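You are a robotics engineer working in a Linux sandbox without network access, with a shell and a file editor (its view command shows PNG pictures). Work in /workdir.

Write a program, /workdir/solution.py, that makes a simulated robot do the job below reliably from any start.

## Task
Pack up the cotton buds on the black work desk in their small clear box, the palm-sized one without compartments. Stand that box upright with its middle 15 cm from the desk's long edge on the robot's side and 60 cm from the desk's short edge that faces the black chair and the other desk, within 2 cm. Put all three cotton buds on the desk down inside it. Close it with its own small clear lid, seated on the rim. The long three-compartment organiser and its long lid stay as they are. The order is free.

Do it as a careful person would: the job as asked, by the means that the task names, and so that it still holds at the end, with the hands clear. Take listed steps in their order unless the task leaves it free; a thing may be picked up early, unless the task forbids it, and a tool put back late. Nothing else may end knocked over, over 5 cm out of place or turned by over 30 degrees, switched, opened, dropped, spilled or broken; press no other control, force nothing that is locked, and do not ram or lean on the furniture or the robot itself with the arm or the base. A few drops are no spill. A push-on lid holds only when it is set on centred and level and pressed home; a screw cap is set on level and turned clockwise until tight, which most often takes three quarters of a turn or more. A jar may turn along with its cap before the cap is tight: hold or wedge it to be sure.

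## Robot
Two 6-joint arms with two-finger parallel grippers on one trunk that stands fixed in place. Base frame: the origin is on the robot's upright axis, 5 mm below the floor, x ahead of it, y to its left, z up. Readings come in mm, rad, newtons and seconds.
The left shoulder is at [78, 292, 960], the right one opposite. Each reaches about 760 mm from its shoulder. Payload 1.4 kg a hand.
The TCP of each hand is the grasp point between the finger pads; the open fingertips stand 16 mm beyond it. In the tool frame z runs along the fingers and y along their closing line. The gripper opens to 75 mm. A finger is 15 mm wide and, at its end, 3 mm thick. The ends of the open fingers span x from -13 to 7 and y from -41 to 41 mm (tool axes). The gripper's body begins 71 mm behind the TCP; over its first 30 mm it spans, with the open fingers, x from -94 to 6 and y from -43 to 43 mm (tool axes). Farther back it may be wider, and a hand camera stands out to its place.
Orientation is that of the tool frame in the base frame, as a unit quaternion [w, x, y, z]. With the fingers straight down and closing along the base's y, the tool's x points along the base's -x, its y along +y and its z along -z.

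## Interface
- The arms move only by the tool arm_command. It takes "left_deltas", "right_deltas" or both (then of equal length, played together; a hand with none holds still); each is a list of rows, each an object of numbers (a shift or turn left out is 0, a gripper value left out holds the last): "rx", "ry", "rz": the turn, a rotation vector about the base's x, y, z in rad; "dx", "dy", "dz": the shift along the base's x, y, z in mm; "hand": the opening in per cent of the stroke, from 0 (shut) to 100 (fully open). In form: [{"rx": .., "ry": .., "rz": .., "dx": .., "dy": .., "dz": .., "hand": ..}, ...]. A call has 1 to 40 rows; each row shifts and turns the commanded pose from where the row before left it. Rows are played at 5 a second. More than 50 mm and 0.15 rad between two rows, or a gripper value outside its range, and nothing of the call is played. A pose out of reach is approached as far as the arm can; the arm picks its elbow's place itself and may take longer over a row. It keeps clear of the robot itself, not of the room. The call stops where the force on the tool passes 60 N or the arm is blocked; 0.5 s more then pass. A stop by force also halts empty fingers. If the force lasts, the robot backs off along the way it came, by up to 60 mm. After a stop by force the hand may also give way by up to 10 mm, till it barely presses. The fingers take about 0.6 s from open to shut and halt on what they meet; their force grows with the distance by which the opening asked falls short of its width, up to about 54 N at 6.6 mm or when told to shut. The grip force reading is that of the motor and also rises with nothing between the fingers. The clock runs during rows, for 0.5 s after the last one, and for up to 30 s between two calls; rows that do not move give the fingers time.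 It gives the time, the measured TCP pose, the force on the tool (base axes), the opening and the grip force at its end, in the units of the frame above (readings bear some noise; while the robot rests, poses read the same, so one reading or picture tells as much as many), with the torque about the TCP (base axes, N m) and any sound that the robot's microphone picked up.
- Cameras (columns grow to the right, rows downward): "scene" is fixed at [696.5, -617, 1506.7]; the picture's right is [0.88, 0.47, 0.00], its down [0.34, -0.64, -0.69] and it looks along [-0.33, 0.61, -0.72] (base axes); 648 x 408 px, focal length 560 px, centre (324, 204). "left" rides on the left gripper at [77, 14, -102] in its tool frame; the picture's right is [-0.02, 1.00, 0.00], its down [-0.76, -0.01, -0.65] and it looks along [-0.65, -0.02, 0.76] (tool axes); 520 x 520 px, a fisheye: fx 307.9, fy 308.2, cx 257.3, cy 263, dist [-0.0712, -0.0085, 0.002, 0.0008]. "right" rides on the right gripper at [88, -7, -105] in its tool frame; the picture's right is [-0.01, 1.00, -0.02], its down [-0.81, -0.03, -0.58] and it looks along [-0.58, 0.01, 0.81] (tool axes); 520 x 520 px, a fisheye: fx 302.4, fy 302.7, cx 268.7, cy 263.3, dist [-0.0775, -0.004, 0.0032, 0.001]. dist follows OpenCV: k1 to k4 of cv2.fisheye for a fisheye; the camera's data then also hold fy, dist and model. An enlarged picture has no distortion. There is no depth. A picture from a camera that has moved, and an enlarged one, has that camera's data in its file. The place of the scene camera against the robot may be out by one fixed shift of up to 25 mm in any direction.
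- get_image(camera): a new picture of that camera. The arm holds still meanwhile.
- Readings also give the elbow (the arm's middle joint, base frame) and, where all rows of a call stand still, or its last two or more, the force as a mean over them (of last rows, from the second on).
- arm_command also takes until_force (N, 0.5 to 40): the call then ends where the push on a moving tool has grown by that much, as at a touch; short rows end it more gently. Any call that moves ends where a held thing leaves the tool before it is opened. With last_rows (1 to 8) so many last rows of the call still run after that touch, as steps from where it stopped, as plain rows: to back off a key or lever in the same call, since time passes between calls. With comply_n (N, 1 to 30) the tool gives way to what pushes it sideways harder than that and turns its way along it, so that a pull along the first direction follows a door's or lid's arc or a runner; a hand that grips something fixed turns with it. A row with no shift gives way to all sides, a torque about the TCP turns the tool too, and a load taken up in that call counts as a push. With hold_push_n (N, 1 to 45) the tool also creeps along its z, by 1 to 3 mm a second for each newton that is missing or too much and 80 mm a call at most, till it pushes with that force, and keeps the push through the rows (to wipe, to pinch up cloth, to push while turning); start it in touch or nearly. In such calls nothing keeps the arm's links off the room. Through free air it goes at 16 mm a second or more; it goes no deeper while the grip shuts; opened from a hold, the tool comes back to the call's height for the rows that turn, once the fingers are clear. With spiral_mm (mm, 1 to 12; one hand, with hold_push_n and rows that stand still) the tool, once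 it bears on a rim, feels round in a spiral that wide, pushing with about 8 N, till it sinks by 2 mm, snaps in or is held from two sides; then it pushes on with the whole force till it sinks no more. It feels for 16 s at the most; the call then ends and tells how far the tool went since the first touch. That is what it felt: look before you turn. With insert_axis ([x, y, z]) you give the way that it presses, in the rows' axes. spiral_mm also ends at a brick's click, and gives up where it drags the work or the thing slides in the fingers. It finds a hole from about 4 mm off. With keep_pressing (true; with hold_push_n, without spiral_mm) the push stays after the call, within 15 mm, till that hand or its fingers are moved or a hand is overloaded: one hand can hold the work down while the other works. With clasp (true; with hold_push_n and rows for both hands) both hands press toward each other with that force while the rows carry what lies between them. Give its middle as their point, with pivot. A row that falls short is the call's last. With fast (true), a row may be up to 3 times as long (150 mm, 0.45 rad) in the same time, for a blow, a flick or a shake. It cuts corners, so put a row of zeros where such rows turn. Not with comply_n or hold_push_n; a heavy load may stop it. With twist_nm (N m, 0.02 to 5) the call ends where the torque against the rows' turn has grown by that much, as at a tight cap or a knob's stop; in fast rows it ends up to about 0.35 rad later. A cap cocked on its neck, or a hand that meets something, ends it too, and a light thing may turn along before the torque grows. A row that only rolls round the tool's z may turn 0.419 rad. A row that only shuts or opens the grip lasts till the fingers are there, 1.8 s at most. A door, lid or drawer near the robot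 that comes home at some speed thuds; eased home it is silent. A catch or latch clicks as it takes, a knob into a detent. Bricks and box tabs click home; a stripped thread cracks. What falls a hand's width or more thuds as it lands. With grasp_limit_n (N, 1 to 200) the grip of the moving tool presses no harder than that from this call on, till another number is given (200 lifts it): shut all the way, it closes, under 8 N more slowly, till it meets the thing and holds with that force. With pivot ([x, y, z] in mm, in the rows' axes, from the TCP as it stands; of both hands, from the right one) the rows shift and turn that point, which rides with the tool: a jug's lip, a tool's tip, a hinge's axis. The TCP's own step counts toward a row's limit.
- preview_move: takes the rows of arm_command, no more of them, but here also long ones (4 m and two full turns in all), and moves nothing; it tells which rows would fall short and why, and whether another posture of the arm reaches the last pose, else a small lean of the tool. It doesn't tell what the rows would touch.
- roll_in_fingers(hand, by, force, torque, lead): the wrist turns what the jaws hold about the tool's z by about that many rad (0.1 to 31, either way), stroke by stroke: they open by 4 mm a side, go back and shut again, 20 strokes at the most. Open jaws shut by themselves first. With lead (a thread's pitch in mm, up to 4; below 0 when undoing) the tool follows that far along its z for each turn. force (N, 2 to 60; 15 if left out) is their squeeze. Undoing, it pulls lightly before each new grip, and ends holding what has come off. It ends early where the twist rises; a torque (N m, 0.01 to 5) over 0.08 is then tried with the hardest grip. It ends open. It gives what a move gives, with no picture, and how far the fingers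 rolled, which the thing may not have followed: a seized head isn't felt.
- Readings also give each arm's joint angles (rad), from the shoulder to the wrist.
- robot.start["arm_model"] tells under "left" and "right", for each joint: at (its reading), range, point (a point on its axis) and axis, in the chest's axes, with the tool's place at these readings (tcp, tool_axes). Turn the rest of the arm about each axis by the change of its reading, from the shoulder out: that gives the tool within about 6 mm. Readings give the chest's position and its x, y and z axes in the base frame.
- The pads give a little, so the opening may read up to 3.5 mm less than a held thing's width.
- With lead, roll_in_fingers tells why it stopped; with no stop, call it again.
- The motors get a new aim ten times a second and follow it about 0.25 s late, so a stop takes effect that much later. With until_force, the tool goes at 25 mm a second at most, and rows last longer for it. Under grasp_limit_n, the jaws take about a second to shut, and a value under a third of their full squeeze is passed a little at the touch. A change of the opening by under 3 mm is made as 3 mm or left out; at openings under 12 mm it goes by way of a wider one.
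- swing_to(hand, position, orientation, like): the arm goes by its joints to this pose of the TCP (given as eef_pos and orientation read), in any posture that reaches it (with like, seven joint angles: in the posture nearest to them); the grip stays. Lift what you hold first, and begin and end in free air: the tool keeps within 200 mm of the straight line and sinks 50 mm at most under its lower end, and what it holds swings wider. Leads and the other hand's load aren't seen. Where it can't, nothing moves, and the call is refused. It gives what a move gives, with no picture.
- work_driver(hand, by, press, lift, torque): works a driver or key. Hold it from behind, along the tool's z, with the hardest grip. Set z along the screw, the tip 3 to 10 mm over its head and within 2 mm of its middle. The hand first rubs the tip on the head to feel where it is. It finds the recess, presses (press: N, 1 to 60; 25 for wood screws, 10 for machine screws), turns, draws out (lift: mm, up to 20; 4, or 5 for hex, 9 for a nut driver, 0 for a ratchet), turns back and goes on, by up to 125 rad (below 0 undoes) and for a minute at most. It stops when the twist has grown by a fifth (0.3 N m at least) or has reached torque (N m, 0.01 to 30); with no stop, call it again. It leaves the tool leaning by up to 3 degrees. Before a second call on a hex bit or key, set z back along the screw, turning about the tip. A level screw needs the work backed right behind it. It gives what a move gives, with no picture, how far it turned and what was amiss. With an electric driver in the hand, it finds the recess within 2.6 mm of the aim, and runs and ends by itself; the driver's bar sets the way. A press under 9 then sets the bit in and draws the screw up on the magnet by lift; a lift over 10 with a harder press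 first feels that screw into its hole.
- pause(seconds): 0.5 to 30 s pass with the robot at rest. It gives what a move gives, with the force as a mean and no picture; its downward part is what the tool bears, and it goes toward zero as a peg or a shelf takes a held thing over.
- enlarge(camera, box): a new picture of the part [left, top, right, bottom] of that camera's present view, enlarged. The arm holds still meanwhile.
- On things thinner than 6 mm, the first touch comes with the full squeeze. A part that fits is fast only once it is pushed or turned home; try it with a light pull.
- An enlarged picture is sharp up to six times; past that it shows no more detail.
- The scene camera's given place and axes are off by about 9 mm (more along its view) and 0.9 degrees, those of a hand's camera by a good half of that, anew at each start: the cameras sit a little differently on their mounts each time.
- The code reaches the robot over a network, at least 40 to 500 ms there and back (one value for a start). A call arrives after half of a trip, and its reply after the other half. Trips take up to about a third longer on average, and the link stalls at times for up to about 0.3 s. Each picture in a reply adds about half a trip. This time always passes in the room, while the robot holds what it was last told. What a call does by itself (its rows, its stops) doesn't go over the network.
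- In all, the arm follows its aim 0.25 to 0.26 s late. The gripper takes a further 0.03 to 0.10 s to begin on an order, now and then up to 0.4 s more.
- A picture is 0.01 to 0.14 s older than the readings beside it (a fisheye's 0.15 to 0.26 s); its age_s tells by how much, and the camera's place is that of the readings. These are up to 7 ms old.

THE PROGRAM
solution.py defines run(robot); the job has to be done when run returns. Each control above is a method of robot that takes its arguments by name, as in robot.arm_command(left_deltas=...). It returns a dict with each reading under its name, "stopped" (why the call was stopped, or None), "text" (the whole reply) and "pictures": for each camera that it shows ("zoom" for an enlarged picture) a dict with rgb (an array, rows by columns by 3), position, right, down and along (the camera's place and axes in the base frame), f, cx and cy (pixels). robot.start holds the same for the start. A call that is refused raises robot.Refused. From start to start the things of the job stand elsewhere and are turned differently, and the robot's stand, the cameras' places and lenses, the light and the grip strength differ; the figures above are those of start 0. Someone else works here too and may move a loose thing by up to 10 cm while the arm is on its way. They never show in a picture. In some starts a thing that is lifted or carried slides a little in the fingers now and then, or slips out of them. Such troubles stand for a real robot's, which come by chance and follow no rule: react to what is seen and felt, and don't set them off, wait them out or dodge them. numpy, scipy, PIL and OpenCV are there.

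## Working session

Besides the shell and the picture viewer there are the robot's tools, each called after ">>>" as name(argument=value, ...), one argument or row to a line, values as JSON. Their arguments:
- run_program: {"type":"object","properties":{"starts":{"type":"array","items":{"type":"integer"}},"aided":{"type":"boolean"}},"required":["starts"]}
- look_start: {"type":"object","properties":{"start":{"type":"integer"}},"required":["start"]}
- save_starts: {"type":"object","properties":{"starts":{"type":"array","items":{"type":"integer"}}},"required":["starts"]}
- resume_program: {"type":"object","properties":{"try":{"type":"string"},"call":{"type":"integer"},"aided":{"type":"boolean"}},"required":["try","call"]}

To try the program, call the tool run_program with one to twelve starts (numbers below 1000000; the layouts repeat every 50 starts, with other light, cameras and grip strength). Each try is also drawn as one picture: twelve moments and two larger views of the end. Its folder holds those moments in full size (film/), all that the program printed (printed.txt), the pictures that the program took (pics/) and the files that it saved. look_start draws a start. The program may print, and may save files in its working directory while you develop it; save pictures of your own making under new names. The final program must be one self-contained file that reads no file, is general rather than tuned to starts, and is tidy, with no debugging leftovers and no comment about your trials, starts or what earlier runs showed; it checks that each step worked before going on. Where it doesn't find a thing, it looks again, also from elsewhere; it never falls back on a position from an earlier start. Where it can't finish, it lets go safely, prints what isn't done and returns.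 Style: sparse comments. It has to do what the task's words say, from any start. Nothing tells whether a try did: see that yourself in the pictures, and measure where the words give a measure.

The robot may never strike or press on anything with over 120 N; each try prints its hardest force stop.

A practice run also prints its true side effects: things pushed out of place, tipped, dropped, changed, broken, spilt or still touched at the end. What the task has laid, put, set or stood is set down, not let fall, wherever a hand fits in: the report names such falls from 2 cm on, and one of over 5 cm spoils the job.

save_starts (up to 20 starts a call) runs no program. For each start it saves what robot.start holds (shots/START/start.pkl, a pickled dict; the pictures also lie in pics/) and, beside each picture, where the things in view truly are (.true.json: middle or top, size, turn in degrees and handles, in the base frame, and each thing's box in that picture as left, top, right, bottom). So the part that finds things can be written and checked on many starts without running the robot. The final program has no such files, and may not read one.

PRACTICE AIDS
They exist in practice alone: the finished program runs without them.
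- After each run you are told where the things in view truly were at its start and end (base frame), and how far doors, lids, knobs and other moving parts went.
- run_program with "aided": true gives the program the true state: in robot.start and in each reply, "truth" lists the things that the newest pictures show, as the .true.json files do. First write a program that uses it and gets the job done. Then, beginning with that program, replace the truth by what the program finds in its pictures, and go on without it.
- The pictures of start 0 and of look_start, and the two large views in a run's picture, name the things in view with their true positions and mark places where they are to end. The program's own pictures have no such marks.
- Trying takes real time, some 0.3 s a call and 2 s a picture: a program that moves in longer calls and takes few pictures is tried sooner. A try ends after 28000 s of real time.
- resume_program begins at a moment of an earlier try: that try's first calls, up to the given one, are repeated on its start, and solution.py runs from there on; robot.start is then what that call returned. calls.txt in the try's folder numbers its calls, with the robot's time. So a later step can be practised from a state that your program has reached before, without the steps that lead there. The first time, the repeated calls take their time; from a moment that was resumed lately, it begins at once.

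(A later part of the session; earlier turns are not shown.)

>>> run_program(
  starts=[1045,1046,1047,1048,1049,1050,1051,1063,1177,1178,1182,1191],
)

```text
start 1045: the program ran to its end; ended at 908 s after 331 calls; force stops 0; side effects: none; picture: runs/140_start1045/film.png
truly, at the start (base frame, mm): cotton bud box middle [378.0, -129.0, 764.0], turned 5.0 degrees; work desk top [643.0, 82.0, 754.0], turned -90.0 degrees; cotton bud middle [329.0, 297.0, 756.0], turned -88.0 degrees; cotton bud middle [372.0, -44.0, 756.0], turned 58.0 degrees; cotton bud middle [531.0, 242.0, 756.0], turned -45.0 degrees; cotton bud box lid middle [574.0, -26.0, 759.0], turned -178.0 degrees; practice tile middle [593.0, 370.0, 759.0], turned -5.0 degrees
truly, at the end (base frame, mm): cotton bud box middle [433.0, 70.0, 764.0], turned -1.0 degrees; work desk top [643.0, 82.0, 754.0], turned -90.0 degrees; cotton bud middle [429.0, 52.0, 760.0], turned -1.0 degrees; cotton bud middle [430.0, 78.0, 760.0], turned -2.0 degrees; cotton bud middle [429.0, 66.0, 760.0], turned -2.0 degrees; cotton bud box lid middle [434.0, 71.0, 774.0], turned 179.0 degrees; sixty second key middle [603.0, 536.0, 844.0], slid to -0.0 (shut 0.0, open 2.0); thirty second key middle [602.0, 620.0, 844.0], slid to -0.0 (shut 0.0, open 2.0); practice tile middle [593.0, 370.0, 759.0], turned -5.0 degrees; nail lamp middle [636.0, 578.0, 799.0], turned -90.0 degrees
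truly, parts that move: sixty second key slides from 0 (shut) to 2 (open) mm: -0 at the start, -0 to -0 on the way, -0 at the end; thirty second key slides from 0 (shut) to 2 (open) mm: -0 at the start, -0 to -0 on the way, -0 at the end

start 1046: the program ran to its end; ended at 1091 s after 401 calls; force stops 0; side effects: none; picture: runs/140_start1046/film.png
truly, at the start (base frame, mm): cotton bud box middle [440.0, -277.0, 755.0], turned -2.0 degrees; work desk top [701.0, -10.0, 745.0], turned -95.0 degrees; cotton bud middle [455.0, 227.0, 747.0], turned 74.0 degrees; cotton bud middle [398.0, 27.0, 747.0], turned -31.0 degrees; cotton bud middle [711.0, 152.0, 747.0], turned -24.0 degrees; cotton bud box lid middle [470.0, -125.0, 749.0], turned -68.0 degrees
truly, at the end (base frame, mm): cotton bud box middle [495.0, -3.0, 755.0], turned -7.0 degrees; work desk top [701.0, -10.0, 745.0], turned -95.0 degrees; cotton bud middle [489.0, -20.0, 751.0], turned -10.0 degrees; cotton bud middle [491.0, 3.0, 751.0], turned -7.0 degrees; cotton bud middle [491.0, -7.0, 751.0], turned -8.0 degrees; cotton bud box lid middle [495.0, -3.0, 764.0], turned 173.0 degrees; practice tile middle [638.0, 319.0, 750.0], turned 19.0 degrees
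truly, parts that move: sixty second key slides from 0 (shut) to 2 (open) mm: -0 at the start, -0 to -0 on the way, -0 at the end; thirty second key slides from 0 (shut) to 2 (open) mm: -0 at the start, -0 to -0 on the way, -0 at the end

start 1047: the program ran to its end; ended at 828 s after 275 calls; force stops 0; side effects: none; picture: runs/140_start1047/film.png
truly, at the start (base frame, mm): cotton bud box middle [383.0, -296.0, 752.0], turned 3.0 degrees; work desk top [676.0, 31.0, 742.0], turned -92.0 degrees; cotton bud middle [494.0, 159.0, 744.0], turned 130.0 degrees; cotton bud middle [383.0, -74.0, 744.0], turned 81.0 degrees; cotton bud middle [686.0, 134.0, 744.0], turned 50.0 degrees; cotton bud box lid middle [535.0, -239.0, 746.0], turned -18.0 degrees; nail sticker sheet middle [672.0, -334.0, 742.0], its own corners [[648.0, -379.0, 742.0], [709.0, -370.0, 742.0], [697.0, -289.0, 742.0], [635.0, -298.0, 742.0]], 100% lying open; practice tile middle [613.0, 342.0, 747.0], turned -55.0 degrees; black bead pouch middle [763.0, -274.0, 749.0]
truly, at the end (base frame, mm): cotton bud box middle [468.0, 30.0, 752.0], turned -6.0 degrees; work desk top [676.0, 31.0, 742.0], turned -92.0 degrees; cotton bud middle [462.0, 6.0, 748.0], turned 174.0 degrees; cotton bud middle [465.0, 38.0, 748.0], turned -5.0 degrees; cotton bud middle [465.0, 26.0, 748.0], turned -6.0 degrees; cotton bud box lid middle [469.0, 30.0, 761.0], turned -6.0 degrees; sixty second key middle [652.0, 486.0, 832.0], slid to -0.0 (shut 0.0, open 2.0); practice tile middle [613.0, 342.0, 747.0], turned -55.0 degrees
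truly, parts that move: sixty second key slides from 0 (shut) to 2 (open) mm: -0 at the start, -0 to -0 on the way, -0 at the end; thirty second key slides from 0 (shut) to 2 (open) mm: -0 at the start, -0 to -0 on the way, -0 at the end

start 1048: the program ran to its end; ended at 720 s after 280 calls; force stops 0; side effects: none; picture: runs/140_start1048/film.png
truly, at the start (base frame, mm): cotton bud box middle [429.0, -247.0, 763.0], turned -8.0 degrees; work desk top [684.0, 41.0, 754.0], turned -94.0 degrees; cotton bud middle [487.0, 139.0, 756.0], turned -154.0 degrees; cotton bud middle [356.0, 12.0, 756.0], turned -96.0 degrees; cotton bud middle [607.0, 296.0, 756.0], turned 76.0 degrees; cotton bud box lid middle [648.0, -29.0, 758.0], turned 1.0 degrees
truly, at the end (base frame, mm): cotton bud box middle [473.0, 41.0, 763.0], turned -6.0 degrees; work desk top [684.0, 41.0, 754.0], turned -94.0 degrees; cotton bud middle [470.0, 17.0, 760.0], turned 174.0 degrees; cotton bud middle [473.0, 51.0, 760.0], turned 173.0 degrees; cotton bud middle [473.0, 37.0, 760.0], turned 174.0 degrees; cotton bud box lid middle [473.0, 41.0, 773.0], turned -7.0 degrees; sixty second key middle [675.0, 497.0, 843.0], slid to -0.0 (shut 0.0, open 2.0); thirty second key middle [681.0, 581.0, 843.0], slid to -0.0 (shut 0.0, open 2.0)
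truly, parts that move: sixty second key slides from 0 (shut) to 2 (open) mm: -0 at the start, -0 to -0 on the way, -0 at the end; thirty second key slides from 0 (shut) to 2 (open) mm: -0 at the start, -0 to -0 on the way, -0 at the end

start 1049: the program ran to its end; ended at 730 s after 292 calls; force stops 0; side effects: none; picture: runs/140_start1049/film.png
truly, at the start (base frame, mm): cotton bud box middle [421.0, -113.0, 769.0], turned -9.0 degrees; work desk top [709.0, 59.0, 759.0], turned -94.0 degrees; cotton bud middle [551.0, 185.0, 761.0], turned -96.0 degrees; cotton bud middle [386.0, 59.0, 761.0], turned 150.0 degrees; cotton bud middle [681.0, 197.0, 761.0], turned 131.0 degrees; cotton bud box lid middle [585.0, -110.0, 764.0], turned -59.0 degrees
truly, at the end (base frame, mm): cotton bud box middle [505.0, 69.0, 769.0], turned -11.0 degrees; work desk top [709.0, 59.0, 759.0], turned -94.0 degrees; cotton bud middle [498.0, 47.0, 765.0], turned -10.0 degrees; cotton bud middle [503.0, 81.0, 765.0], turned 174.0 degrees; cotton bud middle [500.0, 64.0, 765.0], turned 170.0 degrees; cotton bud box lid middle [505.0, 69.0, 779.0], turned -11.0 degrees; practice tile middle [660.0, 387.0, 764.0], turned -41.0 degrees; sixty second key middle [700.0, 515.0, 849.0], slid to -0.0 (shut 0.0, open 2.0)
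truly, parts that move: sixty second key slides from 0 (shut) to 2 (open) mm: -0 at the start, -0 to -0 on the way, -0 at the end; thirty second key slides from 0 (shut) to 2 (open) mm: -0 at the start, -0 to -0 on the way, -0 at the end

start 1050: the program ran to its end; ended at 813 s after 297 calls; force stops 0; side effects: none; picture: runs/140_start1050/film.png
truly, at the start (base frame, mm): cotton bud box middle [475.0, -127.0, 765.0], turned 4.0 degrees; work desk top [731.0, 139.0, 755.0], turned -87.0 degrees; cotton bud middle [407.0, 264.0, 757.0], turned -177.0 degrees; cotton bud middle [415.0, -27.0, 757.0], turned -77.0 degrees; cotton bud middle [514.0, 349.0, 757.0], turned 104.0 degrees; cotton bud box lid middle [588.0, -124.0, 760.0], turned -56.0 degrees
truly, at the end (base frame, mm): cotton bud box middle [516.0, 117.0, 765.0], turned 3.0 degrees; work desk top [731.0, 139.0, 755.0], turned -87.0 degrees; cotton bud middle [517.0, 105.0, 761.0], turned -180.0 degrees; cotton bud middle [516.0, 131.0, 761.0], turned -177.0 degrees; cotton bud middle [516.0, 116.0, 761.0], turned -175.0 degrees; cotton bud box lid middle [517.0, 118.0, 775.0], turned 3.0 degrees; practice tile middle [598.0, 454.0, 760.0], turned 40.0 degrees; sixty second key middle [669.0, 591.0, 845.0], slid to -0.0 (shut 0.0, open 2.0)
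truly, parts that move: sixty second key slides from 0 (shut) to 2 (open) mm: -0 at the start, -0 to -0 on the way, -0 at the end

start 1051: the program ran to its end; ended at 594 s after 229 calls; force stops 0; side effects: none; picture: runs/140_start1051/film.png
truly, at the start (base frame, mm): cotton bud box middle [401.0, -124.0, 768.0], turned -3.0 degrees; work desk top [652.0, 47.0, 758.0], turned -91.0 degrees; cotton bud middle [428.0, 196.0, 760.0], turned -139.0 degrees; cotton bud middle [357.0, -3.0, 760.0], turned 64.0 degrees; cotton bud middle [586.0, 70.0, 760.0], turned 91.0 degrees; cotton bud box lid middle [582.0, -150.0, 763.0], turned 29.0 degrees; practice tile middle [559.0, 397.0, 763.0], turned -18.0 degrees; nail sticker sheet middle [658.0, -317.0, 759.0], its own corners [[635.0, -363.0, 758.0], [696.0, -352.0, 758.0], [681.0, -271.0, 758.0], [620.0, -283.0, 758.0]], 100% lying open
truly, at the end (base frame, mm): cotton bud box middle [444.0, 38.0, 768.0], turned -5.0 degrees; work desk top [652.0, 47.0, 758.0], turned -91.0 degrees; cotton bud middle [441.0, 23.0, 764.0], turned 175.0 degrees; cotton bud middle [443.0, 59.0, 764.0], turned -5.0 degrees; cotton bud middle [442.0, 33.0, 764.0], turned 176.0 degrees; cotton bud box lid middle [445.0, 38.0, 778.0], turned -5.0 degrees; practice tile middle [559.0, 397.0, 763.0], turned -18.0 degrees; sixty second key middle [616.0, 502.0, 848.0], slid to -0.0 (shut 0.0, open 2.0); thirty second key middle [617.0, 586.0, 848.0], slid to -0.0 (shut 0.0, open 2.0); nail lamp middle [651.0, 544.0, 803.0], turned -91.0 degrees
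truly, parts that move: sixty second key slides from 0 (shut) to 2 (open) mm: -0 at the start, -0 to -0 on the way, -0 at the end; thirty second key slides from 0 (shut) to 2 (open) mm: -0 at the start, -0 to -0 on the way, -0 at the end

start 1063: the program ran to its end; ended at 675 s after 237 calls; force stops 0; side effects: none; picture: runs/140_start1063/film.png
truly, at the start (base frame, mm): cotton bud box middle [376.0, -102.0, 759.0], turned 0.0 degrees; work desk top [660.0, 67.0, 749.0], turned -91.0 degrees; cotton bud middle [460.0, 134.0, 751.0], turned -8.0 degrees; cotton bud middle [363.0, 76.0, 751.0], turned -82.0 degrees; cotton bud middle [529.0, 320.0, 751.0], turned -154.0 degrees; cotton bud box lid middle [521.0, -116.0, 753.0], turned -32.0 degrees; practice tile middle [566.0, 402.0, 754.0], turned -25.0 degrees
truly, at the end (base frame, mm): cotton bud box middle [450.0, 57.0, 759.0], turned -3.0 degrees; work desk top [660.0, 67.0, 749.0], turned -91.0 degrees; cotton bud middle [445.0, 33.0, 755.0], turned -2.0 degrees; cotton bud middle [446.0, 61.0, 755.0], turned -2.0 degrees; cotton bud middle [445.0, 52.0, 755.0], turned 177.0 degrees; cotton bud box lid middle [451.0, 57.0, 768.0], turned -3.0 degrees; practice tile middle [566.0, 402.0, 754.0], turned -25.0 degrees; sixty second key middle [626.0, 522.0, 839.0], slid to -0.0 (shut 0.0, open 2.0); thirty second key middle [627.0, 606.0, 839.0], slid to -0.0 (shut 0.0, open 2.0); nail lamp middle [661.0, 563.0, 794.0], turned -91.0 degrees
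truly, parts that move: sixty second key slides from 0 (shut) to 2 (open) mm: -0 at the start, -0 to -0 on the way, -0 at the end; thirty second key slides from 0 (shut) to 2 (open) mm: -0 at the start, -0 to -0 on the way, -0 at the end

start 1177: the program ran to its end; ended at 828 s after 281 calls; force stops 0; side effects: none; picture: runs/140_start1177/film.png
truly, at the start (base frame, mm): cotton bud box middle [520.0, -187.0, 769.0], turned 11.0 degrees; work desk top [729.0, 129.0, 760.0], turned -84.0 degrees; cotton bud middle [464.0, 349.0, 762.0], turned 126.0 degrees; cotton bud middle [386.0, 57.0, 762.0], turned 88.0 degrees; cotton bud middle [676.0, 253.0, 762.0], turned 48.0 degrees; cotton bud box lid middle [582.0, -16.0, 764.0], turned -17.0 degrees; practice tile middle [663.0, 465.0, 764.0], turned -9.0 degrees
truly, at the end (base frame, mm): cotton bud box middle [520.0, 101.0, 769.0], turned 14.0 degrees; work desk top [729.0, 129.0, 760.0], turned -84.0 degrees; cotton bud middle [516.0, 96.0, 766.0], turned -172.0 degrees; cotton bud middle [512.0, 113.0, 766.0], turned 10.0 degrees; cotton bud middle [514.0, 106.0, 766.0], turned 9.0 degrees; cotton bud box lid middle [520.0, 101.0, 779.0], turned 14.0 degrees; sixty second key middle [641.0, 577.0, 849.0], slid to -0.0 (shut 0.0, open 2.0); thirty second key middle [632.0, 660.0, 849.0], slid to -0.0 (shut 0.0, open 2.0); practice tile middle [663.0, 465.0, 764.0], turned -9.0 degrees
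truly, parts that move: sixty second key slides from 0 (shut) to 2 (open) mm: -0 at the start, -0 to -0 on the way, -0 at the end; thirty second key slides from 0 (shut) to 2 (open) mm: -0 at the start, -0 to -0 on the way, -0 at the end

start 1178: the program ran to its end; ended at 1017 s after 369 calls; force stops 0; side effects: none; picture: runs/140_start1178/film.png
truly, at the start (base frame, mm): cotton bud box middle [524.0, -59.0, 769.0], turned 2.0 degrees; work desk top [719.0, 25.0, 759.0], turned -92.0 degrees; cotton bud middle [463.0, 207.0, 761.0], turned 115.0 degrees; cotton bud middle [420.0, 58.0, 761.0], turned -23.0 degrees; cotton bud middle [644.0, 276.0, 761.0], turned -120.0 degrees; cotton bud box lid middle [689.0, -66.0, 764.0], turned -83.0 degrees
truly, at the end (base frame, mm): cotton bud box middle [515.0, 22.0, 769.0], turned -9.0 degrees; work desk top [719.0, 25.0, 759.0], turned -92.0 degrees; cotton bud middle [511.0, 28.0, 765.0], turned 172.0 degrees; cotton bud middle [507.0, -2.0, 765.0], turned -9.0 degrees; cotton bud middle [510.0, 19.0, 765.0], turned 172.0 degrees; cotton bud box lid middle [515.0, 21.0, 779.0], turned 171.0 degrees; sixty second key middle [698.0, 480.0, 849.0], slid to -0.0 (shut 0.0, open 2.0); practice tile middle [650.0, 360.0, 764.0], turned 20.0 degrees
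truly, parts that move: sixty second key slides from 0 (shut) to 2 (open) mm: -0 at the start, -0 to -0 on the way, -0 at the end; thirty second key slides from 0 (shut) to 2 (open) mm: -0 at the start, -0 to -0 on the way, -0 at the end

start 1182: the program ran to its end; ended at 788 s after 283 calls; force stops 1, the hardest at 78 N; side effects: none; picture: runs/140_start1182/film.png
truly, at the start (base frame, mm): cotton bud box middle [453.0, -89.0, 753.0], turned 1.0 degrees; work desk top [739.0, 105.0, 743.0], turned -89.0 degrees; cotton bud middle [396.0, 123.0, 745.0], turned 9.0 degrees; cotton bud middle [466.0, 5.0, 745.0], turned -138.0 degrees; cotton bud middle [506.0, 331.0, 745.0], turned 95.0 degrees; cotton bud box lid middle [677.0, -94.0, 748.0], turned 60.0 degrees
truly, at the end (base frame, mm): cotton bud box middle [533.0, 87.0, 753.0], turned -4.0 degrees; work desk top [739.0, 105.0, 743.0], turned -89.0 degrees; cotton bud middle [531.0, 93.0, 749.0], turned -4.0 degrees; cotton bud middle [530.0, 82.0, 749.0], turned 176.0 degrees; cotton bud middle [529.0, 63.0, 749.0], turned 176.0 degrees; cotton bud box lid middle [534.0, 88.0, 763.0], turned -4.0 degrees; sixty second key middle [691.0, 559.0, 833.0], slid to -0.0 (shut 0.0, open 2.0)
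truly, parts that move: sixty second key slides from 0 (shut) to 2 (open) mm: -0 at the start, -0 to -0 on the way, -0 at the end; thirty second key slides from 0 (shut) to 2 (open) mm: -0 at the start, -0 to -0 on the way, -0 at the end

start 1191: the program ran to its end; ended at 886 s after 351 calls; force stops 0; side effects: none; picture: runs/140_start1191/film.png
truly, at the start (base frame, mm): cotton bud box middle [416.0, -212.0, 762.0], turned 6.0 degrees; work desk top [738.0, 45.0, 752.0], turned -89.0 degrees; cotton bud middle [579.0, 167.0, 754.0], turned 84.0 degrees; cotton bud middle [503.0, -110.0, 754.0], turned -63.0 degrees; cotton bud middle [741.0, 125.0, 754.0], turned -118.0 degrees; cotton bud box lid middle [632.0, 1.0, 756.0], turned -121.0 degrees
truly, at the end (base frame, mm): cotton bud box middle [532.0, 23.0, 762.0], turned 8.0 degrees; work desk top [738.0, 45.0, 752.0], turned -89.0 degrees; cotton bud middle [532.0, 2.0, 758.0], turned -172.0 degrees; cotton bud middle [527.0, 35.0, 758.0], turned 8.0 degrees; cotton bud middle [529.0, 25.0, 758.0], turned 8.0 degrees; cotton bud box lid middle [533.0, 22.0, 771.0], turned -172.0 degrees; sixty second key middle [687.0, 499.0, 842.0], slid to -0.0 (shut 0.0, open 2.0); thirty second key middle [685.0, 583.0, 842.0], slid to -0.0 (shut 0.0, open 2.0)
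truly, parts that move: sixty second key slides from 0 (shut) to 2 (open) mm: -0 at the start, -0 to -0 on the way, -0 at the end; thirty second key slides from 0 (shut) to 2 (open) mm: -0 at the start, -0 to -0 on the way, -0 at the end
```

```bash
cd /workdir && cat tmp/judge.py && cmp solution.py dev/tidy140.py && python3 tmp/judge.py <<'EOF'
1045 433 70 764 -1 | 643 82 754 -90 | 429 52 760 430 78 760 429 66 760 | 434 71 774 179
1046 495 -3 755 -7 | 701 -10 745 -95 | 489 -20 751 491 3 751 491 -7 751 | 495 -3 764 173
1047 468 30 752 -6 | 676 31 742 -92 | 462 6 748 465 38 748 465 26 748 | 469 30 761 -6
1048 473 41 763 -6 | 684 41 754 -94 | 470 17 760 473 51 760 473 37 760 | 473 41 773 -7
1049 505 69 769 -11 | 709 59 759 -94 | 498 47 765 503 81 765 500 64 765 | 505 69 779 -11
1050 516 117 765 3 | 731 139 755 -87 | 517 105 761 516 131 761 516 116 761 | 517 118 775 3
1051 444 38 768 -5 | 652 47 758 -91 | 441 23 764 443 59 764 442 33 764 | 445 38 778 -5
1063 450 57 759 -3 | 660 67 749 -91 | 445 33 755 446 61 755 445 52 755 | 451 57 768 -3
1177 520 101 769 14 | 729 129 760 -84 | 516 96 766 512 113 766 514 106 766 | 520 101 779 14
1178 515 22 769 -9 | 719 25 759 -92 | 511 28 765 507 -2 765 510 19 765 | 515 21 779 171
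1182 533 87 753 -4 | 739 105 743 -89 | 531 93 749 530 82 749 529 63 749 | 534 88 763 -4
1191 532 23 762 8 | 738 45 752 -89 | 532 2 758 527 35 758 529 25 758 | 533 22 771 -172
EOF
ls runs | tail -5; wc solution.py
```

```text
"""lines: start | box x y z yaw | desk x y z yaw | 3 x bud x y z | lid x y z yaw"""
import sys,json,glob,numpy as np
size=next(t for f in sorted(glob.glob('shots/*/pics/*scene.true.json'))[:1] for t in (lambda j: j if isinstance(j,list) else next(v for v in j.values() if isinstance(v,list)))(json.load(open(f))) if t['name']=='work desk')['size']
for l in sys.stdin:
    if not l.strip(): continue
    v=np.array(l.replace('|',' ').split(),float); B,D,U,L=v[1:5],v[5:9],v[9:18].reshape(3,3),v[18:22]
    ax=lambda a:np.array([[np.cos(a),np.sin(a)],[-np.sin(a),np.cos(a)]])
    p=ax(np.radians(D[3]))@(B[:2]-D[:2]); short,long_=size[0]/2-p[0],size[1]/2+p[1]
    e=np.hypot(short-600,long_-150); e2=np.hypot(short-596.5,long_-146)
    ins=sum(np.all(abs(ax(np.radians(B[3]))@(u[:2]-B[:2]))<(12,29)) and u[2]<B[2]+2 for u in U)
    rel=L[:3]-B[:3]; dy=(L[3]-B[3]+90)%180-90
    ok=max(e,e2)<=20 and ins==3 and abs(rel[:2]).max()<=1 and 9<=rel[2]<=10 and abs(dy)<=1 and 9<=B[2]-D[2]<=11
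    print(int(v[0]),'OK ' if ok else 'BAD','edges %.0f %.0f off %.0f (mark %.0f)'%(long_,short,e,e2),'buds',ins,'lid',rel,dy)
1045 OK  edges 146 594 off 7 (mark 2) buds 3 lid [ 1.  1. 10.] 0.0
1046 OK  edges 150 596 off 4 (mark 4) buds 3 lid [0. 0. 9.] 0.0
1047 OK  edges 148 598 off 3 (mark 3) buds 3 lid [1. 0. 9.] 0.0
1048 OK  edges 146 592 off 9 (mark 5) buds 3 lid [ 0.  0. 10.] -1.0
1049 OK  edges 152 602 off 3 (mark 8) buds 3 lid [ 0.  0. 10.] 0.0
1050 OK  edges 140 596 off 11 (mark 6) buds 3 lid [ 1.  1. 10.] 0.0
1051 OK  edges 148 594 off 6 (mark 3) buds 3 lid [ 1.  0. 10.] 0.0
1063 OK  edges 146 593 off 8 (mark 4) buds 3 lid [1. 0. 9.] 0.0
1177 OK  edges 145 600 off 5 (mark 4) buds 3 lid [ 0.  0. 10.] 0.0
1178 OK  edges 152 596 off 4 (mark 6) buds 3 lid [ 0. -1. 10.] 0.0
1182 OK  edges 150 592 off 8 (mark 6) buds 3 lid [ 1.  1. 10.] 0.0
1191 OK  edges 150 588 off 12 (mark 9) buds 3 lid [ 1. -1.  9.] 0.0
140_start1063
140_start1177
140_start1178
140_start1182
140_start1191
 1630  9860 76619 solution.py
```

>>> run_program(
  starts=[1203,1207,1210,1215,1219,1222,1225,1230,1234,1237,1242,1244],
)

```text
start 1203: the program ran to its end; ended at 927 s after 346 calls; force stops 0; side effects: none; picture: runs/141_start1203/film.png
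truly, at the start (base frame, mm): cotton bud box middle [480.0, -187.0, 764.0], turned 9.0 degrees; work desk top [681.0, 106.0, 754.0], turned -84.0 degrees; cotton bud middle [376.0, 126.0, 756.0], turned 128.0 degrees; cotton bud middle [468.0, -70.0, 756.0], turned 62.0 degrees; cotton bud middle [546.0, 321.0, 756.0], turned -77.0 degrees; cotton bud box lid middle [659.0, -92.0, 758.0], turned 73.0 degrees
truly, at the end (base frame, mm): cotton bud box middle [476.0, 80.0, 764.0], turned 2.0 degrees; work desk top [681.0, 106.0, 754.0], turned -84.0 degrees; cotton bud middle [473.0, 59.0, 760.0], turned -178.0 degrees; cotton bud middle [472.0, 82.0, 760.0], turned 1.0 degrees; cotton bud middle [472.0, 71.0, 760.0], turned 0.0 degrees; cotton bud box lid middle [477.0, 81.0, 773.0], turned 2.0 degrees; sixty second key middle [597.0, 555.0, 844.0], slid to -0.0 (shut 0.0, open 2.0); practice tile middle [574.0, 434.0, 759.0], turned 4.0 degrees; thirty second key middle [588.0, 638.0, 844.0], slid to -0.0 (shut 0.0, open 2.0); nail lamp middle [626.0, 600.0, 798.0], turned -84.0 degrees
truly, parts that move: sixty second key slides from 0 (shut) to 2 (open) mm: -0 at the start, -0 to -0 on the way, -0 at the end; thirty second key slides from 0 (shut) to 2 (open) mm: -0 at the start, -0 to -0 on the way, -0 at the end

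start 1207: the program ran to its end; ended at 580 s after 229 calls; force stops 0; side effects: none; picture: runs/141_start1207/film.png
truly, at the start (base frame, mm): cotton bud box middle [370.0, -222.0, 759.0], turned -8.0 degrees; work desk top [670.0, -20.0, 749.0], turned -93.0 degrees; cotton bud middle [486.0, 151.0, 751.0], turned 148.0 degrees; cotton bud middle [394.0, -155.0, 751.0], turned 0.0 degrees; cotton bud middle [455.0, 208.0, 751.0], turned -4.0 degrees; cotton bud box lid middle [519.0, -185.0, 753.0], turned -82.0 degrees
truly, at the end (base frame, mm): cotton bud box middle [464.0, -21.0, 759.0], turned -6.0 degrees; work desk top [670.0, -20.0, 749.0], turned -93.0 degrees; cotton bud middle [463.0, -30.0, 755.0], turned 174.0 degrees; cotton bud middle [461.0, -18.0, 755.0], turned -5.0 degrees; cotton bud middle [459.0, -41.0, 755.0], turned -6.0 degrees; cotton bud box lid middle [464.0, -21.0, 769.0], turned 174.0 degrees; sixty second key middle [653.0, 436.0, 839.0], slid to -0.0 (shut 0.0, open 2.0); thirty second key middle [657.0, 520.0, 839.0], slid to -0.0 (shut 0.0, open 2.0); practice tile middle [616.0, 272.0, 754.0], turned -16.0 degrees; nail lamp middle [689.0, 476.0, 794.0], turned -93.0 degrees
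truly, parts that move: sixty second key slides from 0 (shut) to 2 (open) mm: -0 at the start, -0 to -0 on the way, -0 at the end; thirty second key slides from 0 (shut) to 2 (open) mm: -0 at the start, -0 to -0 on the way, -0 at the end

start 1210: the program ran to its end; ended at 557 s after 218 calls; force stops 0; side effects: none; picture: runs/141_start1210/film.png
truly, at the start (base frame, mm): cotton bud box middle [434.0, -250.0, 751.0], turned -4.0 degrees; work desk top [733.0, -52.0, 741.0], turned -95.0 degrees; cotton bud middle [589.0, 37.0, 743.0], turned -33.0 degrees; cotton bud middle [493.0, -169.0, 743.0], turned -92.0 degrees; cotton bud middle [636.0, 151.0, 743.0], turned 149.0 degrees; cotton bud box lid middle [602.0, -188.0, 745.0], turned -165.0 degrees
truly, at the end (base frame, mm): cotton bud box middle [525.0, -44.0, 751.0], turned -13.0 degrees; work desk top [733.0, -52.0, 741.0], turned -95.0 degrees; cotton bud middle [520.0, -47.0, 747.0], turned -12.0 degrees; cotton bud middle [522.0, -36.0, 747.0], turned 167.0 degrees; cotton bud middle [516.0, -61.0, 747.0], turned 167.0 degrees; cotton bud box lid middle [525.0, -43.0, 760.0], turned 167.0 degrees
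truly, parts that move: sixty second key slides from 0 (shut) to 2 (open) mm: -0 at the start, -0 to -0 on the way, -0 at the end; thirty second key slides from 0 (shut) to 2 (open) mm: -0 at the start, -0 to -0 on the way, -0 at the end

start 1215: the program ran to its end; ended at 904 s after 315 calls; force stops 0; side effects: none; picture: runs/141_start1215/film.png
truly, at the start (base frame, mm): cotton bud box middle [457.0, -186.0, 753.0], turned 7.0 degrees; work desk top [646.0, 149.0, 743.0], turned -86.0 degrees; cotton bud middle [426.0, 229.0, 745.0], turned -56.0 degrees; cotton bud middle [307.0, 52.0, 745.0], turned 101.0 degrees; cotton bud middle [634.0, 254.0, 745.0], turned 102.0 degrees; cotton bud box lid middle [533.0, 9.0, 748.0], turned 26.0 degrees; practice tile middle [574.0, 449.0, 748.0], turned 21.0 degrees; pink bead pouch middle [731.0, 79.0, 746.0]; sixty second key middle [573.0, 600.0, 833.0], slid to -0.0 (shut 0.0, open 2.0)
truly, at the end (base frame, mm): cotton bud box middle [436.0, 119.0, 753.0], turned 9.0 degrees; work desk top [646.0, 149.0, 743.0], turned -86.0 degrees; cotton bud middle [435.0, 99.0, 749.0], turned 6.0 degrees; cotton bud middle [431.0, 124.0, 749.0], turned 8.0 degrees; cotton bud middle [433.0, 114.0, 749.0], turned -173.0 degrees; cotton bud box lid middle [436.0, 120.0, 763.0], turned 9.0 degrees; sixty second key middle [573.0, 600.0, 833.0], slid to -0.0 (shut 0.0, open 2.0); practice tile middle [574.0, 449.0, 748.0], turned 21.0 degrees; thirty second key middle [567.0, 683.0, 833.0], slid to -0.0 (shut 0.0, open 2.0); nail lamp middle [604.0, 644.0, 788.0], turned -86.0 degrees
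truly, parts that move: sixty second key slides from 0 (shut) to 2 (open) mm: -0 at the start, -0 to -0 on the way, -0 at the end; thirty second key slides from 0 (shut) to 2 (open) mm: -0 at the start, -0 to -0 on the way, -0 at the end

start 1219: the program ran to its end; ended at 621 s after 234 calls; force stops 0; side effects: none; picture: runs/141_start1219/film.png
truly, at the start (base frame, mm): cotton bud box middle [441.0, -55.0, 768.0], turned 6.0 degrees; work desk top [696.0, 48.0, 758.0], turned -89.0 degrees; cotton bud middle [363.0, 189.0, 760.0], turned -132.0 degrees; cotton bud middle [369.0, 2.0, 760.0], turned -15.0 degrees; cotton bud middle [580.0, 159.0, 760.0], turned -103.0 degrees; cotton bud box lid middle [596.0, -133.0, 763.0], turned -51.0 degrees; practice tile middle [627.0, 330.0, 763.0], turned -28.0 degrees
truly, at the end (base frame, mm): cotton bud box middle [491.0, 36.0, 768.0], turned -7.0 degrees; work desk top [696.0, 48.0, 758.0], turned -89.0 degrees; cotton bud middle [490.0, 56.0, 764.0], turned 174.0 degrees; cotton bud middle [484.0, 12.0, 764.0], turned -7.0 degrees; cotton bud middle [486.0, 32.0, 764.0], turned -6.0 degrees; cotton bud box lid middle [492.0, 36.0, 778.0], turned -7.0 degrees; sixty second key middle [647.0, 502.0, 848.0], slid to -0.0 (shut 0.0, open 2.0); thirty second key middle [645.0, 586.0, 848.0], slid to -0.0 (shut 0.0, open 2.0); practice tile middle [627.0, 330.0, 763.0], turned -28.0 degrees; nail lamp middle [680.0, 545.0, 803.0], turned -89.0 degrees
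truly, parts that move: sixty second key slides from 0 (shut) to 2 (open) mm: -0 at the start, -0 to -0 on the way, -0 at the end; thirty second key slides from 0 (shut) to 2 (open) mm: -0 at the start, -0 to -0 on the way, -0 at the end

start 1222: the program ran to its end; ended at 656 s after 238 calls; force stops 0; side effects: none; picture: runs/141_start1222/film.png
truly, at the start (base frame, mm): cotton bud box middle [439.0, -20.0, 762.0], turned -4.0 degrees; work desk top [720.0, 57.0, 752.0], turned -90.0 degrees; cotton bud middle [573.0, 230.0, 754.0], turned 45.0 degrees; cotton bud middle [509.0, -61.0, 754.0], turned 90.0 degrees; cotton bud middle [465.0, 264.0, 754.0], turned 101.0 degrees; cotton bud box lid middle [596.0, -145.0, 757.0], turned 66.0 degrees
truly, at the end (base frame, mm): cotton bud box middle [511.0, 52.0, 762.0], turned -4.0 degrees; work desk top [720.0, 57.0, 752.0], turned -90.0 degrees; cotton bud middle [507.0, 49.0, 758.0], turned -6.0 degrees; cotton bud middle [507.0, 29.0, 758.0], turned -5.0 degrees; cotton bud middle [507.0, 60.0, 758.0], turned 177.0 degrees; cotton bud box lid middle [512.0, 52.0, 772.0], turned -4.0 degrees; sixty second key middle [682.0, 512.0, 842.0], slid to -0.0 (shut 0.0, open 2.0); practice tile middle [643.0, 389.0, 757.0], turned 17.0 degrees; thirty second key middle [682.0, 596.0, 842.0], slid to -0.0 (shut 0.0, open 2.0)
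truly, parts that move: sixty second key slides from 0 (shut) to 2 (open) mm: -0 at the start, -0 to -0 on the way, -0 at the end; thirty second key slides from 0 (shut) to 2 (open) mm: -0 at the start, -0 to -0 on the way, -0 at the end

start 1225: the program ran to its end; ended at 1512 s after 507 calls; force stops 0; side effects: none; picture: runs/141_start1225/film.png
truly, at the start (base frame, mm): cotton bud box middle [502.0, -128.0, 756.0], turned 1.0 degrees; work desk top [727.0, 146.0, 746.0], turned -87.0 degrees; cotton bud middle [378.0, 334.0, 748.0], turned -91.0 degrees; cotton bud middle [430.0, 154.0, 748.0], turned 67.0 degrees; cotton bud middle [645.0, 189.0, 748.0], turned 137.0 degrees; cotton bud box lid middle [704.0, 41.0, 750.0], turned 129.0 degrees; practice tile middle [631.0, 431.0, 751.0], turned -52.0 degrees
truly, at the end (base frame, mm): cotton bud box middle [446.0, 433.0, 756.0], turned -27.0 degrees; work desk top [727.0, 146.0, 746.0], turned -87.0 degrees; cotton bud middle [452.0, 442.0, 752.0], turned 153.0 degrees; cotton bud middle [440.0, 419.0, 752.0], turned -24.0 degrees; cotton bud middle [446.0, 431.0, 752.0], turned 153.0 degrees; cotton bud box lid middle [493.0, 395.0, 763.0], turned 133.0 degrees; practice tile middle [631.0, 431.0, 751.0], turned -52.0 degrees; sixty second key middle [662.0, 598.0, 836.0], slid to -0.0 (shut 0.0, open 2.0)
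truly, parts that move: sixty second key slides from 0 (shut) to 2 (open) mm: -0 at the start, -0 to -0 on the way, -0 at the end
Stopped, as the lid was lost from sight. Not done: closing the box; standing the box at its place

start 1230: the program ran to its end; ended at 719 s after 278 calls; force stops 0; side effects: none; picture: runs/141_start1230/film.png
truly, at the start (base frame, mm): cotton bud box middle [433.0, -176.0, 763.0], turned 4.0 degrees; work desk top [726.0, 54.0, 753.0], turned -90.0 degrees; cotton bud middle [590.0, 241.0, 755.0], turned -29.0 degrees; cotton bud middle [387.0, 4.0, 755.0], turned 169.0 degrees; cotton bud middle [442.0, 221.0, 755.0], turned 94.0 degrees; cotton bud box lid middle [663.0, -105.0, 757.0], turned 7.0 degrees
truly, at the end (base frame, mm): cotton bud box middle [518.0, 42.0, 763.0], turned -7.0 degrees; work desk top [726.0, 54.0, 753.0], turned -90.0 degrees; cotton bud middle [514.0, 30.0, 759.0], turned -7.0 degrees; cotton bud middle [516.0, 37.0, 759.0], turned 172.0 degrees; cotton bud middle [517.0, 51.0, 759.0], turned 174.0 degrees; cotton bud box lid middle [519.0, 43.0, 772.0], turned -7.0 degrees; sixty second key middle [684.0, 508.0, 843.0], slid to -0.0 (shut 0.0, open 2.0); practice tile middle [650.0, 372.0, 758.0], turned 10.0 degrees; thirty second key middle [683.0, 592.0, 843.0], slid to -0.0 (shut 0.0, open 2.0)
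truly, parts that move: sixty second key slides from 0 (shut) to 2 (open) mm: -0 at the start, -0 to -0 on the way, -0 at the end; thirty second key slides from 0 (shut) to 2 (open) mm: -0 at the start, -0 to -0 on the way, -0 at the end

start 1234: the program ran to its end; ended at 582 s after 205 calls; force stops 0; side effects: none; picture: runs/141_start1234/film.png
truly, at the start (base frame, mm): cotton bud box middle [425.0, -51.0, 752.0], turned 7.0 degrees; work desk top [685.0, 58.0, 742.0], turned -86.0 degrees; cotton bud middle [406.0, 164.0, 744.0], turned 176.0 degrees; cotton bud middle [391.0, 63.0, 744.0], turned -81.0 degrees; cotton bud middle [550.0, 259.0, 744.0], turned 77.0 degrees; cotton bud box lid middle [535.0, -170.0, 746.0], turned 60.0 degrees; practice tile middle [656.0, 383.0, 747.0], turned 12.0 degrees; sixty second key middle [616.0, 509.0, 832.0], slid to -0.0 (shut 0.0, open 2.0)
truly, at the end (base frame, mm): cotton bud box middle [478.0, 30.0, 752.0], turned 0.0 degrees; work desk top [685.0, 58.0, 742.0], turned -86.0 degrees; cotton bud middle [473.0, 31.0, 748.0], turned -179.0 degrees; cotton bud middle [478.0, 7.0, 748.0], turned -1.0 degrees; cotton bud middle [474.0, 25.0, 748.0], turned 1.0 degrees; cotton bud box lid middle [478.0, 31.0, 761.0], turned 0.0 degrees; sixty second key middle [616.0, 509.0, 832.0], slid to -0.0 (shut 0.0, open 2.0); thirty second key middle [611.0, 592.0, 832.0], slid to -0.0 (shut 0.0, open 2.0); nail lamp middle [647.0, 553.0, 787.0], turned -86.0 degrees
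truly, parts that move: sixty second key slides from 0 (shut) to 2 (open) mm: -0 at the start, -0 to -0 on the way, -0 at the end; thirty second key slides from 0 (shut) to 2 (open) mm: -0 at the start, -0 to -0 on the way, -0 at the end

start 1237: the program ran to its end; ended at 1296 s after 472 calls; force stops 1, the hardest at 82 N; side effects: none; picture: runs/141_start1237/film.png
truly, at the start (base frame, mm): cotton bud box middle [451.0, -53.0, 763.0], turned -7.0 degrees; work desk top [678.0, 66.0, 753.0], turned -93.0 degrees; cotton bud middle [468.0, 234.0, 755.0], turned -46.0 degrees; cotton bud middle [443.0, -160.0, 755.0], turned 86.0 degrees; cotton bud middle [539.0, 335.0, 755.0], turned 11.0 degrees; cotton bud box lid middle [629.0, -64.0, 758.0], turned -18.0 degrees; nail sticker sheet middle [669.0, -298.0, 754.0], its own corners [[644.0, -343.0, 753.0], [706.0, -335.0, 753.0], [694.0, -253.0, 753.0], [633.0, -262.0, 753.0]], 100% lying open
truly, at the end (base frame, mm): cotton bud box middle [471.0, 55.0, 763.0], turned -46.0 degrees; work desk top [678.0, 66.0, 753.0], turned -93.0 degrees; cotton bud middle [476.0, 54.0, 759.0], turned -46.0 degrees; cotton bud middle [457.0, 35.0, 759.0], turned -46.0 degrees; cotton bud middle [466.0, 44.0, 759.0], turned -46.0 degrees; cotton bud box lid middle [471.0, 54.0, 773.0], turned -45.0 degrees; sixty second key middle [660.0, 522.0, 843.0], slid to -0.0 (shut 0.0, open 2.0); thirty second key middle [664.0, 606.0, 843.0], slid to -0.0 (shut 0.0, open 2.0)
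truly, parts that move: sixty second key slides from 0 (shut) to 2 (open) mm: -0 at the start, -0 to -0 on the way, -0 at the end; thirty second key slides from 0 (shut) to 2 (open) mm: -0 at the start, -0 to -0 on the way, -0 at the end

start 1242: the program ran to its end; ended at 770 s after 260 calls; force stops 0; side effects: none; picture: runs/141_start1242/film.png
truly, at the start (base frame, mm): cotton bud box middle [425.0, -257.0, 763.0], turned -3.0 degrees; work desk top [736.0, 30.0, 753.0], turned -91.0 degrees; cotton bud middle [553.0, 216.0, 755.0], turned -42.0 degrees; cotton bud middle [412.0, -52.0, 755.0], turned 125.0 degrees; cotton bud middle [646.0, 118.0, 755.0], turned -170.0 degrees; cotton bud box lid middle [654.0, -6.0, 758.0], turned 2.0 degrees
truly, at the end (base frame, mm): cotton bud box middle [531.0, 27.0, 763.0], turned -9.0 degrees; work desk top [736.0, 30.0, 753.0], turned -91.0 degrees; cotton bud middle [523.0, 8.0, 759.0], turned -11.0 degrees; cotton bud middle [528.0, 33.0, 759.0], turned -9.0 degrees; cotton bud middle [526.0, 24.0, 759.0], turned 170.0 degrees; cotton bud box lid middle [531.0, 28.0, 773.0], turned -9.0 degrees
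truly, parts that move: sixty second key slides from 0 (shut) to 2 (open) mm: -0 at the start, -0 to -0 on the way, -0 at the end; thirty second key slides from 0 (shut) to 2 (open) mm: -0 at the start, -0 to -0 on the way, -0 at the end

start 1244: the program ran to its end; ended at 912 s after 308 calls; force stops 0; side effects: none; picture: runs/141_start1244/film.png
truly, at the start (base frame, mm): cotton bud box middle [457.0, -119.0, 757.0], turned -2.0 degrees; work desk top [736.0, 67.0, 747.0], turned -87.0 degrees; cotton bud middle [432.0, 278.0, 749.0], turned 159.0 degrees; cotton bud middle [424.0, 70.0, 749.0], turned -32.0 degrees; cotton bud middle [494.0, 167.0, 749.0], turned 105.0 degrees; cotton bud box lid middle [649.0, -106.0, 751.0], turned -58.0 degrees
truly, at the end (base frame, mm): cotton bud box middle [531.0, 42.0, 757.0], turned 9.0 degrees; work desk top [736.0, 67.0, 747.0], turned -87.0 degrees; cotton bud middle [524.0, 63.0, 753.0], turned -171.0 degrees; cotton bud middle [529.0, 28.0, 753.0], turned 9.0 degrees; cotton bud middle [526.0, 43.0, 753.0], turned -173.0 degrees; cotton bud box lid middle [531.0, 42.0, 766.0], turned 9.0 degrees; practice tile middle [607.0, 401.0, 752.0], turned -5.0 degrees; sixty second key middle [673.0, 519.0, 837.0], slid to -0.0 (shut 0.0, open 2.0); thirty second key middle [668.0, 603.0, 837.0], slid to -0.0 (shut 0.0, open 2.0)
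truly, parts that move: sixty second key slides from 0 (shut) to 2 (open) mm: -0 at the start, -0 to -0 on the way, -0 at the end; thirty second key slides from 0 (shut) to 2 (open) mm: -0 at the start, -0 to -0 on the way, -0 at the end
```

```bash
cd /workdir && grep -n "#" solution.py | head -60; grep -n "open(\|truth\|imwrite\|\.save\|pickle\|print(\|^import\|^from" solution.py
```

```text
704:        # What the error model leaves over holds only near the posture in which it was seen.
845:TRIM = 3.  # The long edge's wood-coloured trim looks like the floor.
980:        # On shiny ground the flat lid may show only from the fixed camera's side.
2:import re
3:from contextlib import suppress
4:from itertools import chain, islice, product
6:import numpy as np
7:import cv2
8:from scipy import ndimage
9:from scipy.spatial.transform import Rotation
1628:        print(f'Stopped, as {reason}. Not done:', '; '.join(name for *_, name in steps))
```

```bash
cd /workdir && python3 tmp/judge.py <<'EOF'
1203 476 80 764 2 | 681 106 754 -84 | 473 59 760 472 82 760 472 71 760 | 477 81 773 2
1207 464 -21 759 -6 | 670 -20 749 -93 | 463 -30 755 461 -18 755 459 -41 755 | 464 -21 769 174
1210 525 -44 751 -13 | 733 -52 741 -95 | 520 -47 747 522 -36 747 516 -61 747 | 525 -43 760 167
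1215 436 119 753 9 | 646 149 743 -86 | 435 99 749 431 124 749 433 114 749 | 436 120 763 9
1219 491 36 768 -7 | 696 48 758 -89 | 490 56 764 484 12 764 486 32 764 | 492 36 778 -7
1222 511 52 762 -4 | 720 57 752 -90 | 507 49 758 507 29 758 507 60 758 | 512 52 772 -4
1225 446 433 756 -27 | 727 146 746 -87 | 452 442 752 440 419 752 446 431 752 | 493 395 763 133
1230 518 42 763 -7 | 726 54 753 -90 | 514 30 759 516 37 759 517 51 759 | 519 43 772 -7
1234 478 30 752 0 | 685 58 742 -86 | 473 31 748 478 7 748 474 25 748 | 478 31 761 0
1237 471 55 763 -46 | 678 66 753 -93 | 476 54 759 457 35 759 466 44 759 | 471 54 773 -45
1242 531 27 763 -9 | 736 30 753 -91 | 523 8 759 528 33 759 526 24 759 | 531 28 773 -9
1244 531 42 757 9 | 736 67 747 -87 | 524 63 753 529 28 753 526 43 753 | 531 42 766 9
EOF
cat runs/141_start1225/printed.txt; ls runs/141_start1225 runs/141_start1225/film; ls runs/141_start1225/pics | wc -l
```

```text
1203 OK  edges 149 602 off 2 (mark 7) buds 3 lid [1. 1. 9.] 0.0
1207 OK  edges 150 595 off 5 (mark 5) buds 3 lid [ 0.  0. 10.] 0.0
1210 OK  edges 148 596 off 4 (mark 2) buds 3 lid [0. 1. 9.] 0.0
1215 OK  edges 144 591 off 10 (mark 6) buds 3 lid [ 0.  1. 10.] 0.0
1219 OK  edges 151 598 off 2 (mark 5) buds 3 lid [ 1.  0. 10.] 0.0
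1222 OK  edges 147 602 off 3 (mark 5) buds 3 lid [ 1.  0. 10.] 0.0
1225 BAD edges 90 908 off 314 (mark 316) buds 3 lid [ 47. -38.   7.] -20.0
1230 OK  edges 148 594 off 6 (mark 3) buds 3 lid [1. 1. 9.] 0.0
1234 OK  edges 148 593 off 7 (mark 4) buds 3 lid [0. 1. 9.] 0.0
1237 OK  edges 150 585 off 15 (mark 12) buds 3 lid [ 0. -1. 10.] 1.0
1242 OK  edges 151 600 off 1 (mark 6) buds 3 lid [ 0.  1. 10.] 0.0
1244 OK  edges 150 592 off 8 (mark 6) buds 3 lid [0. 0. 9.] 0.0
Stopped, as the lid was lost from sight. Not done: closing the box; standing the box at its place
runs/141_start1225:
calls.txt
film
film.png
pics
printed.txt
solution.py

runs/141_start1225/film:
00_0s.png
01_33s.png
02_101s.png
03_140s.png
04_210s.png
05_346s.png
06_488s.png
07_758s.png
08_889s.png
09_1050s.png
10_1312s.png
11_1512s.png
414
```

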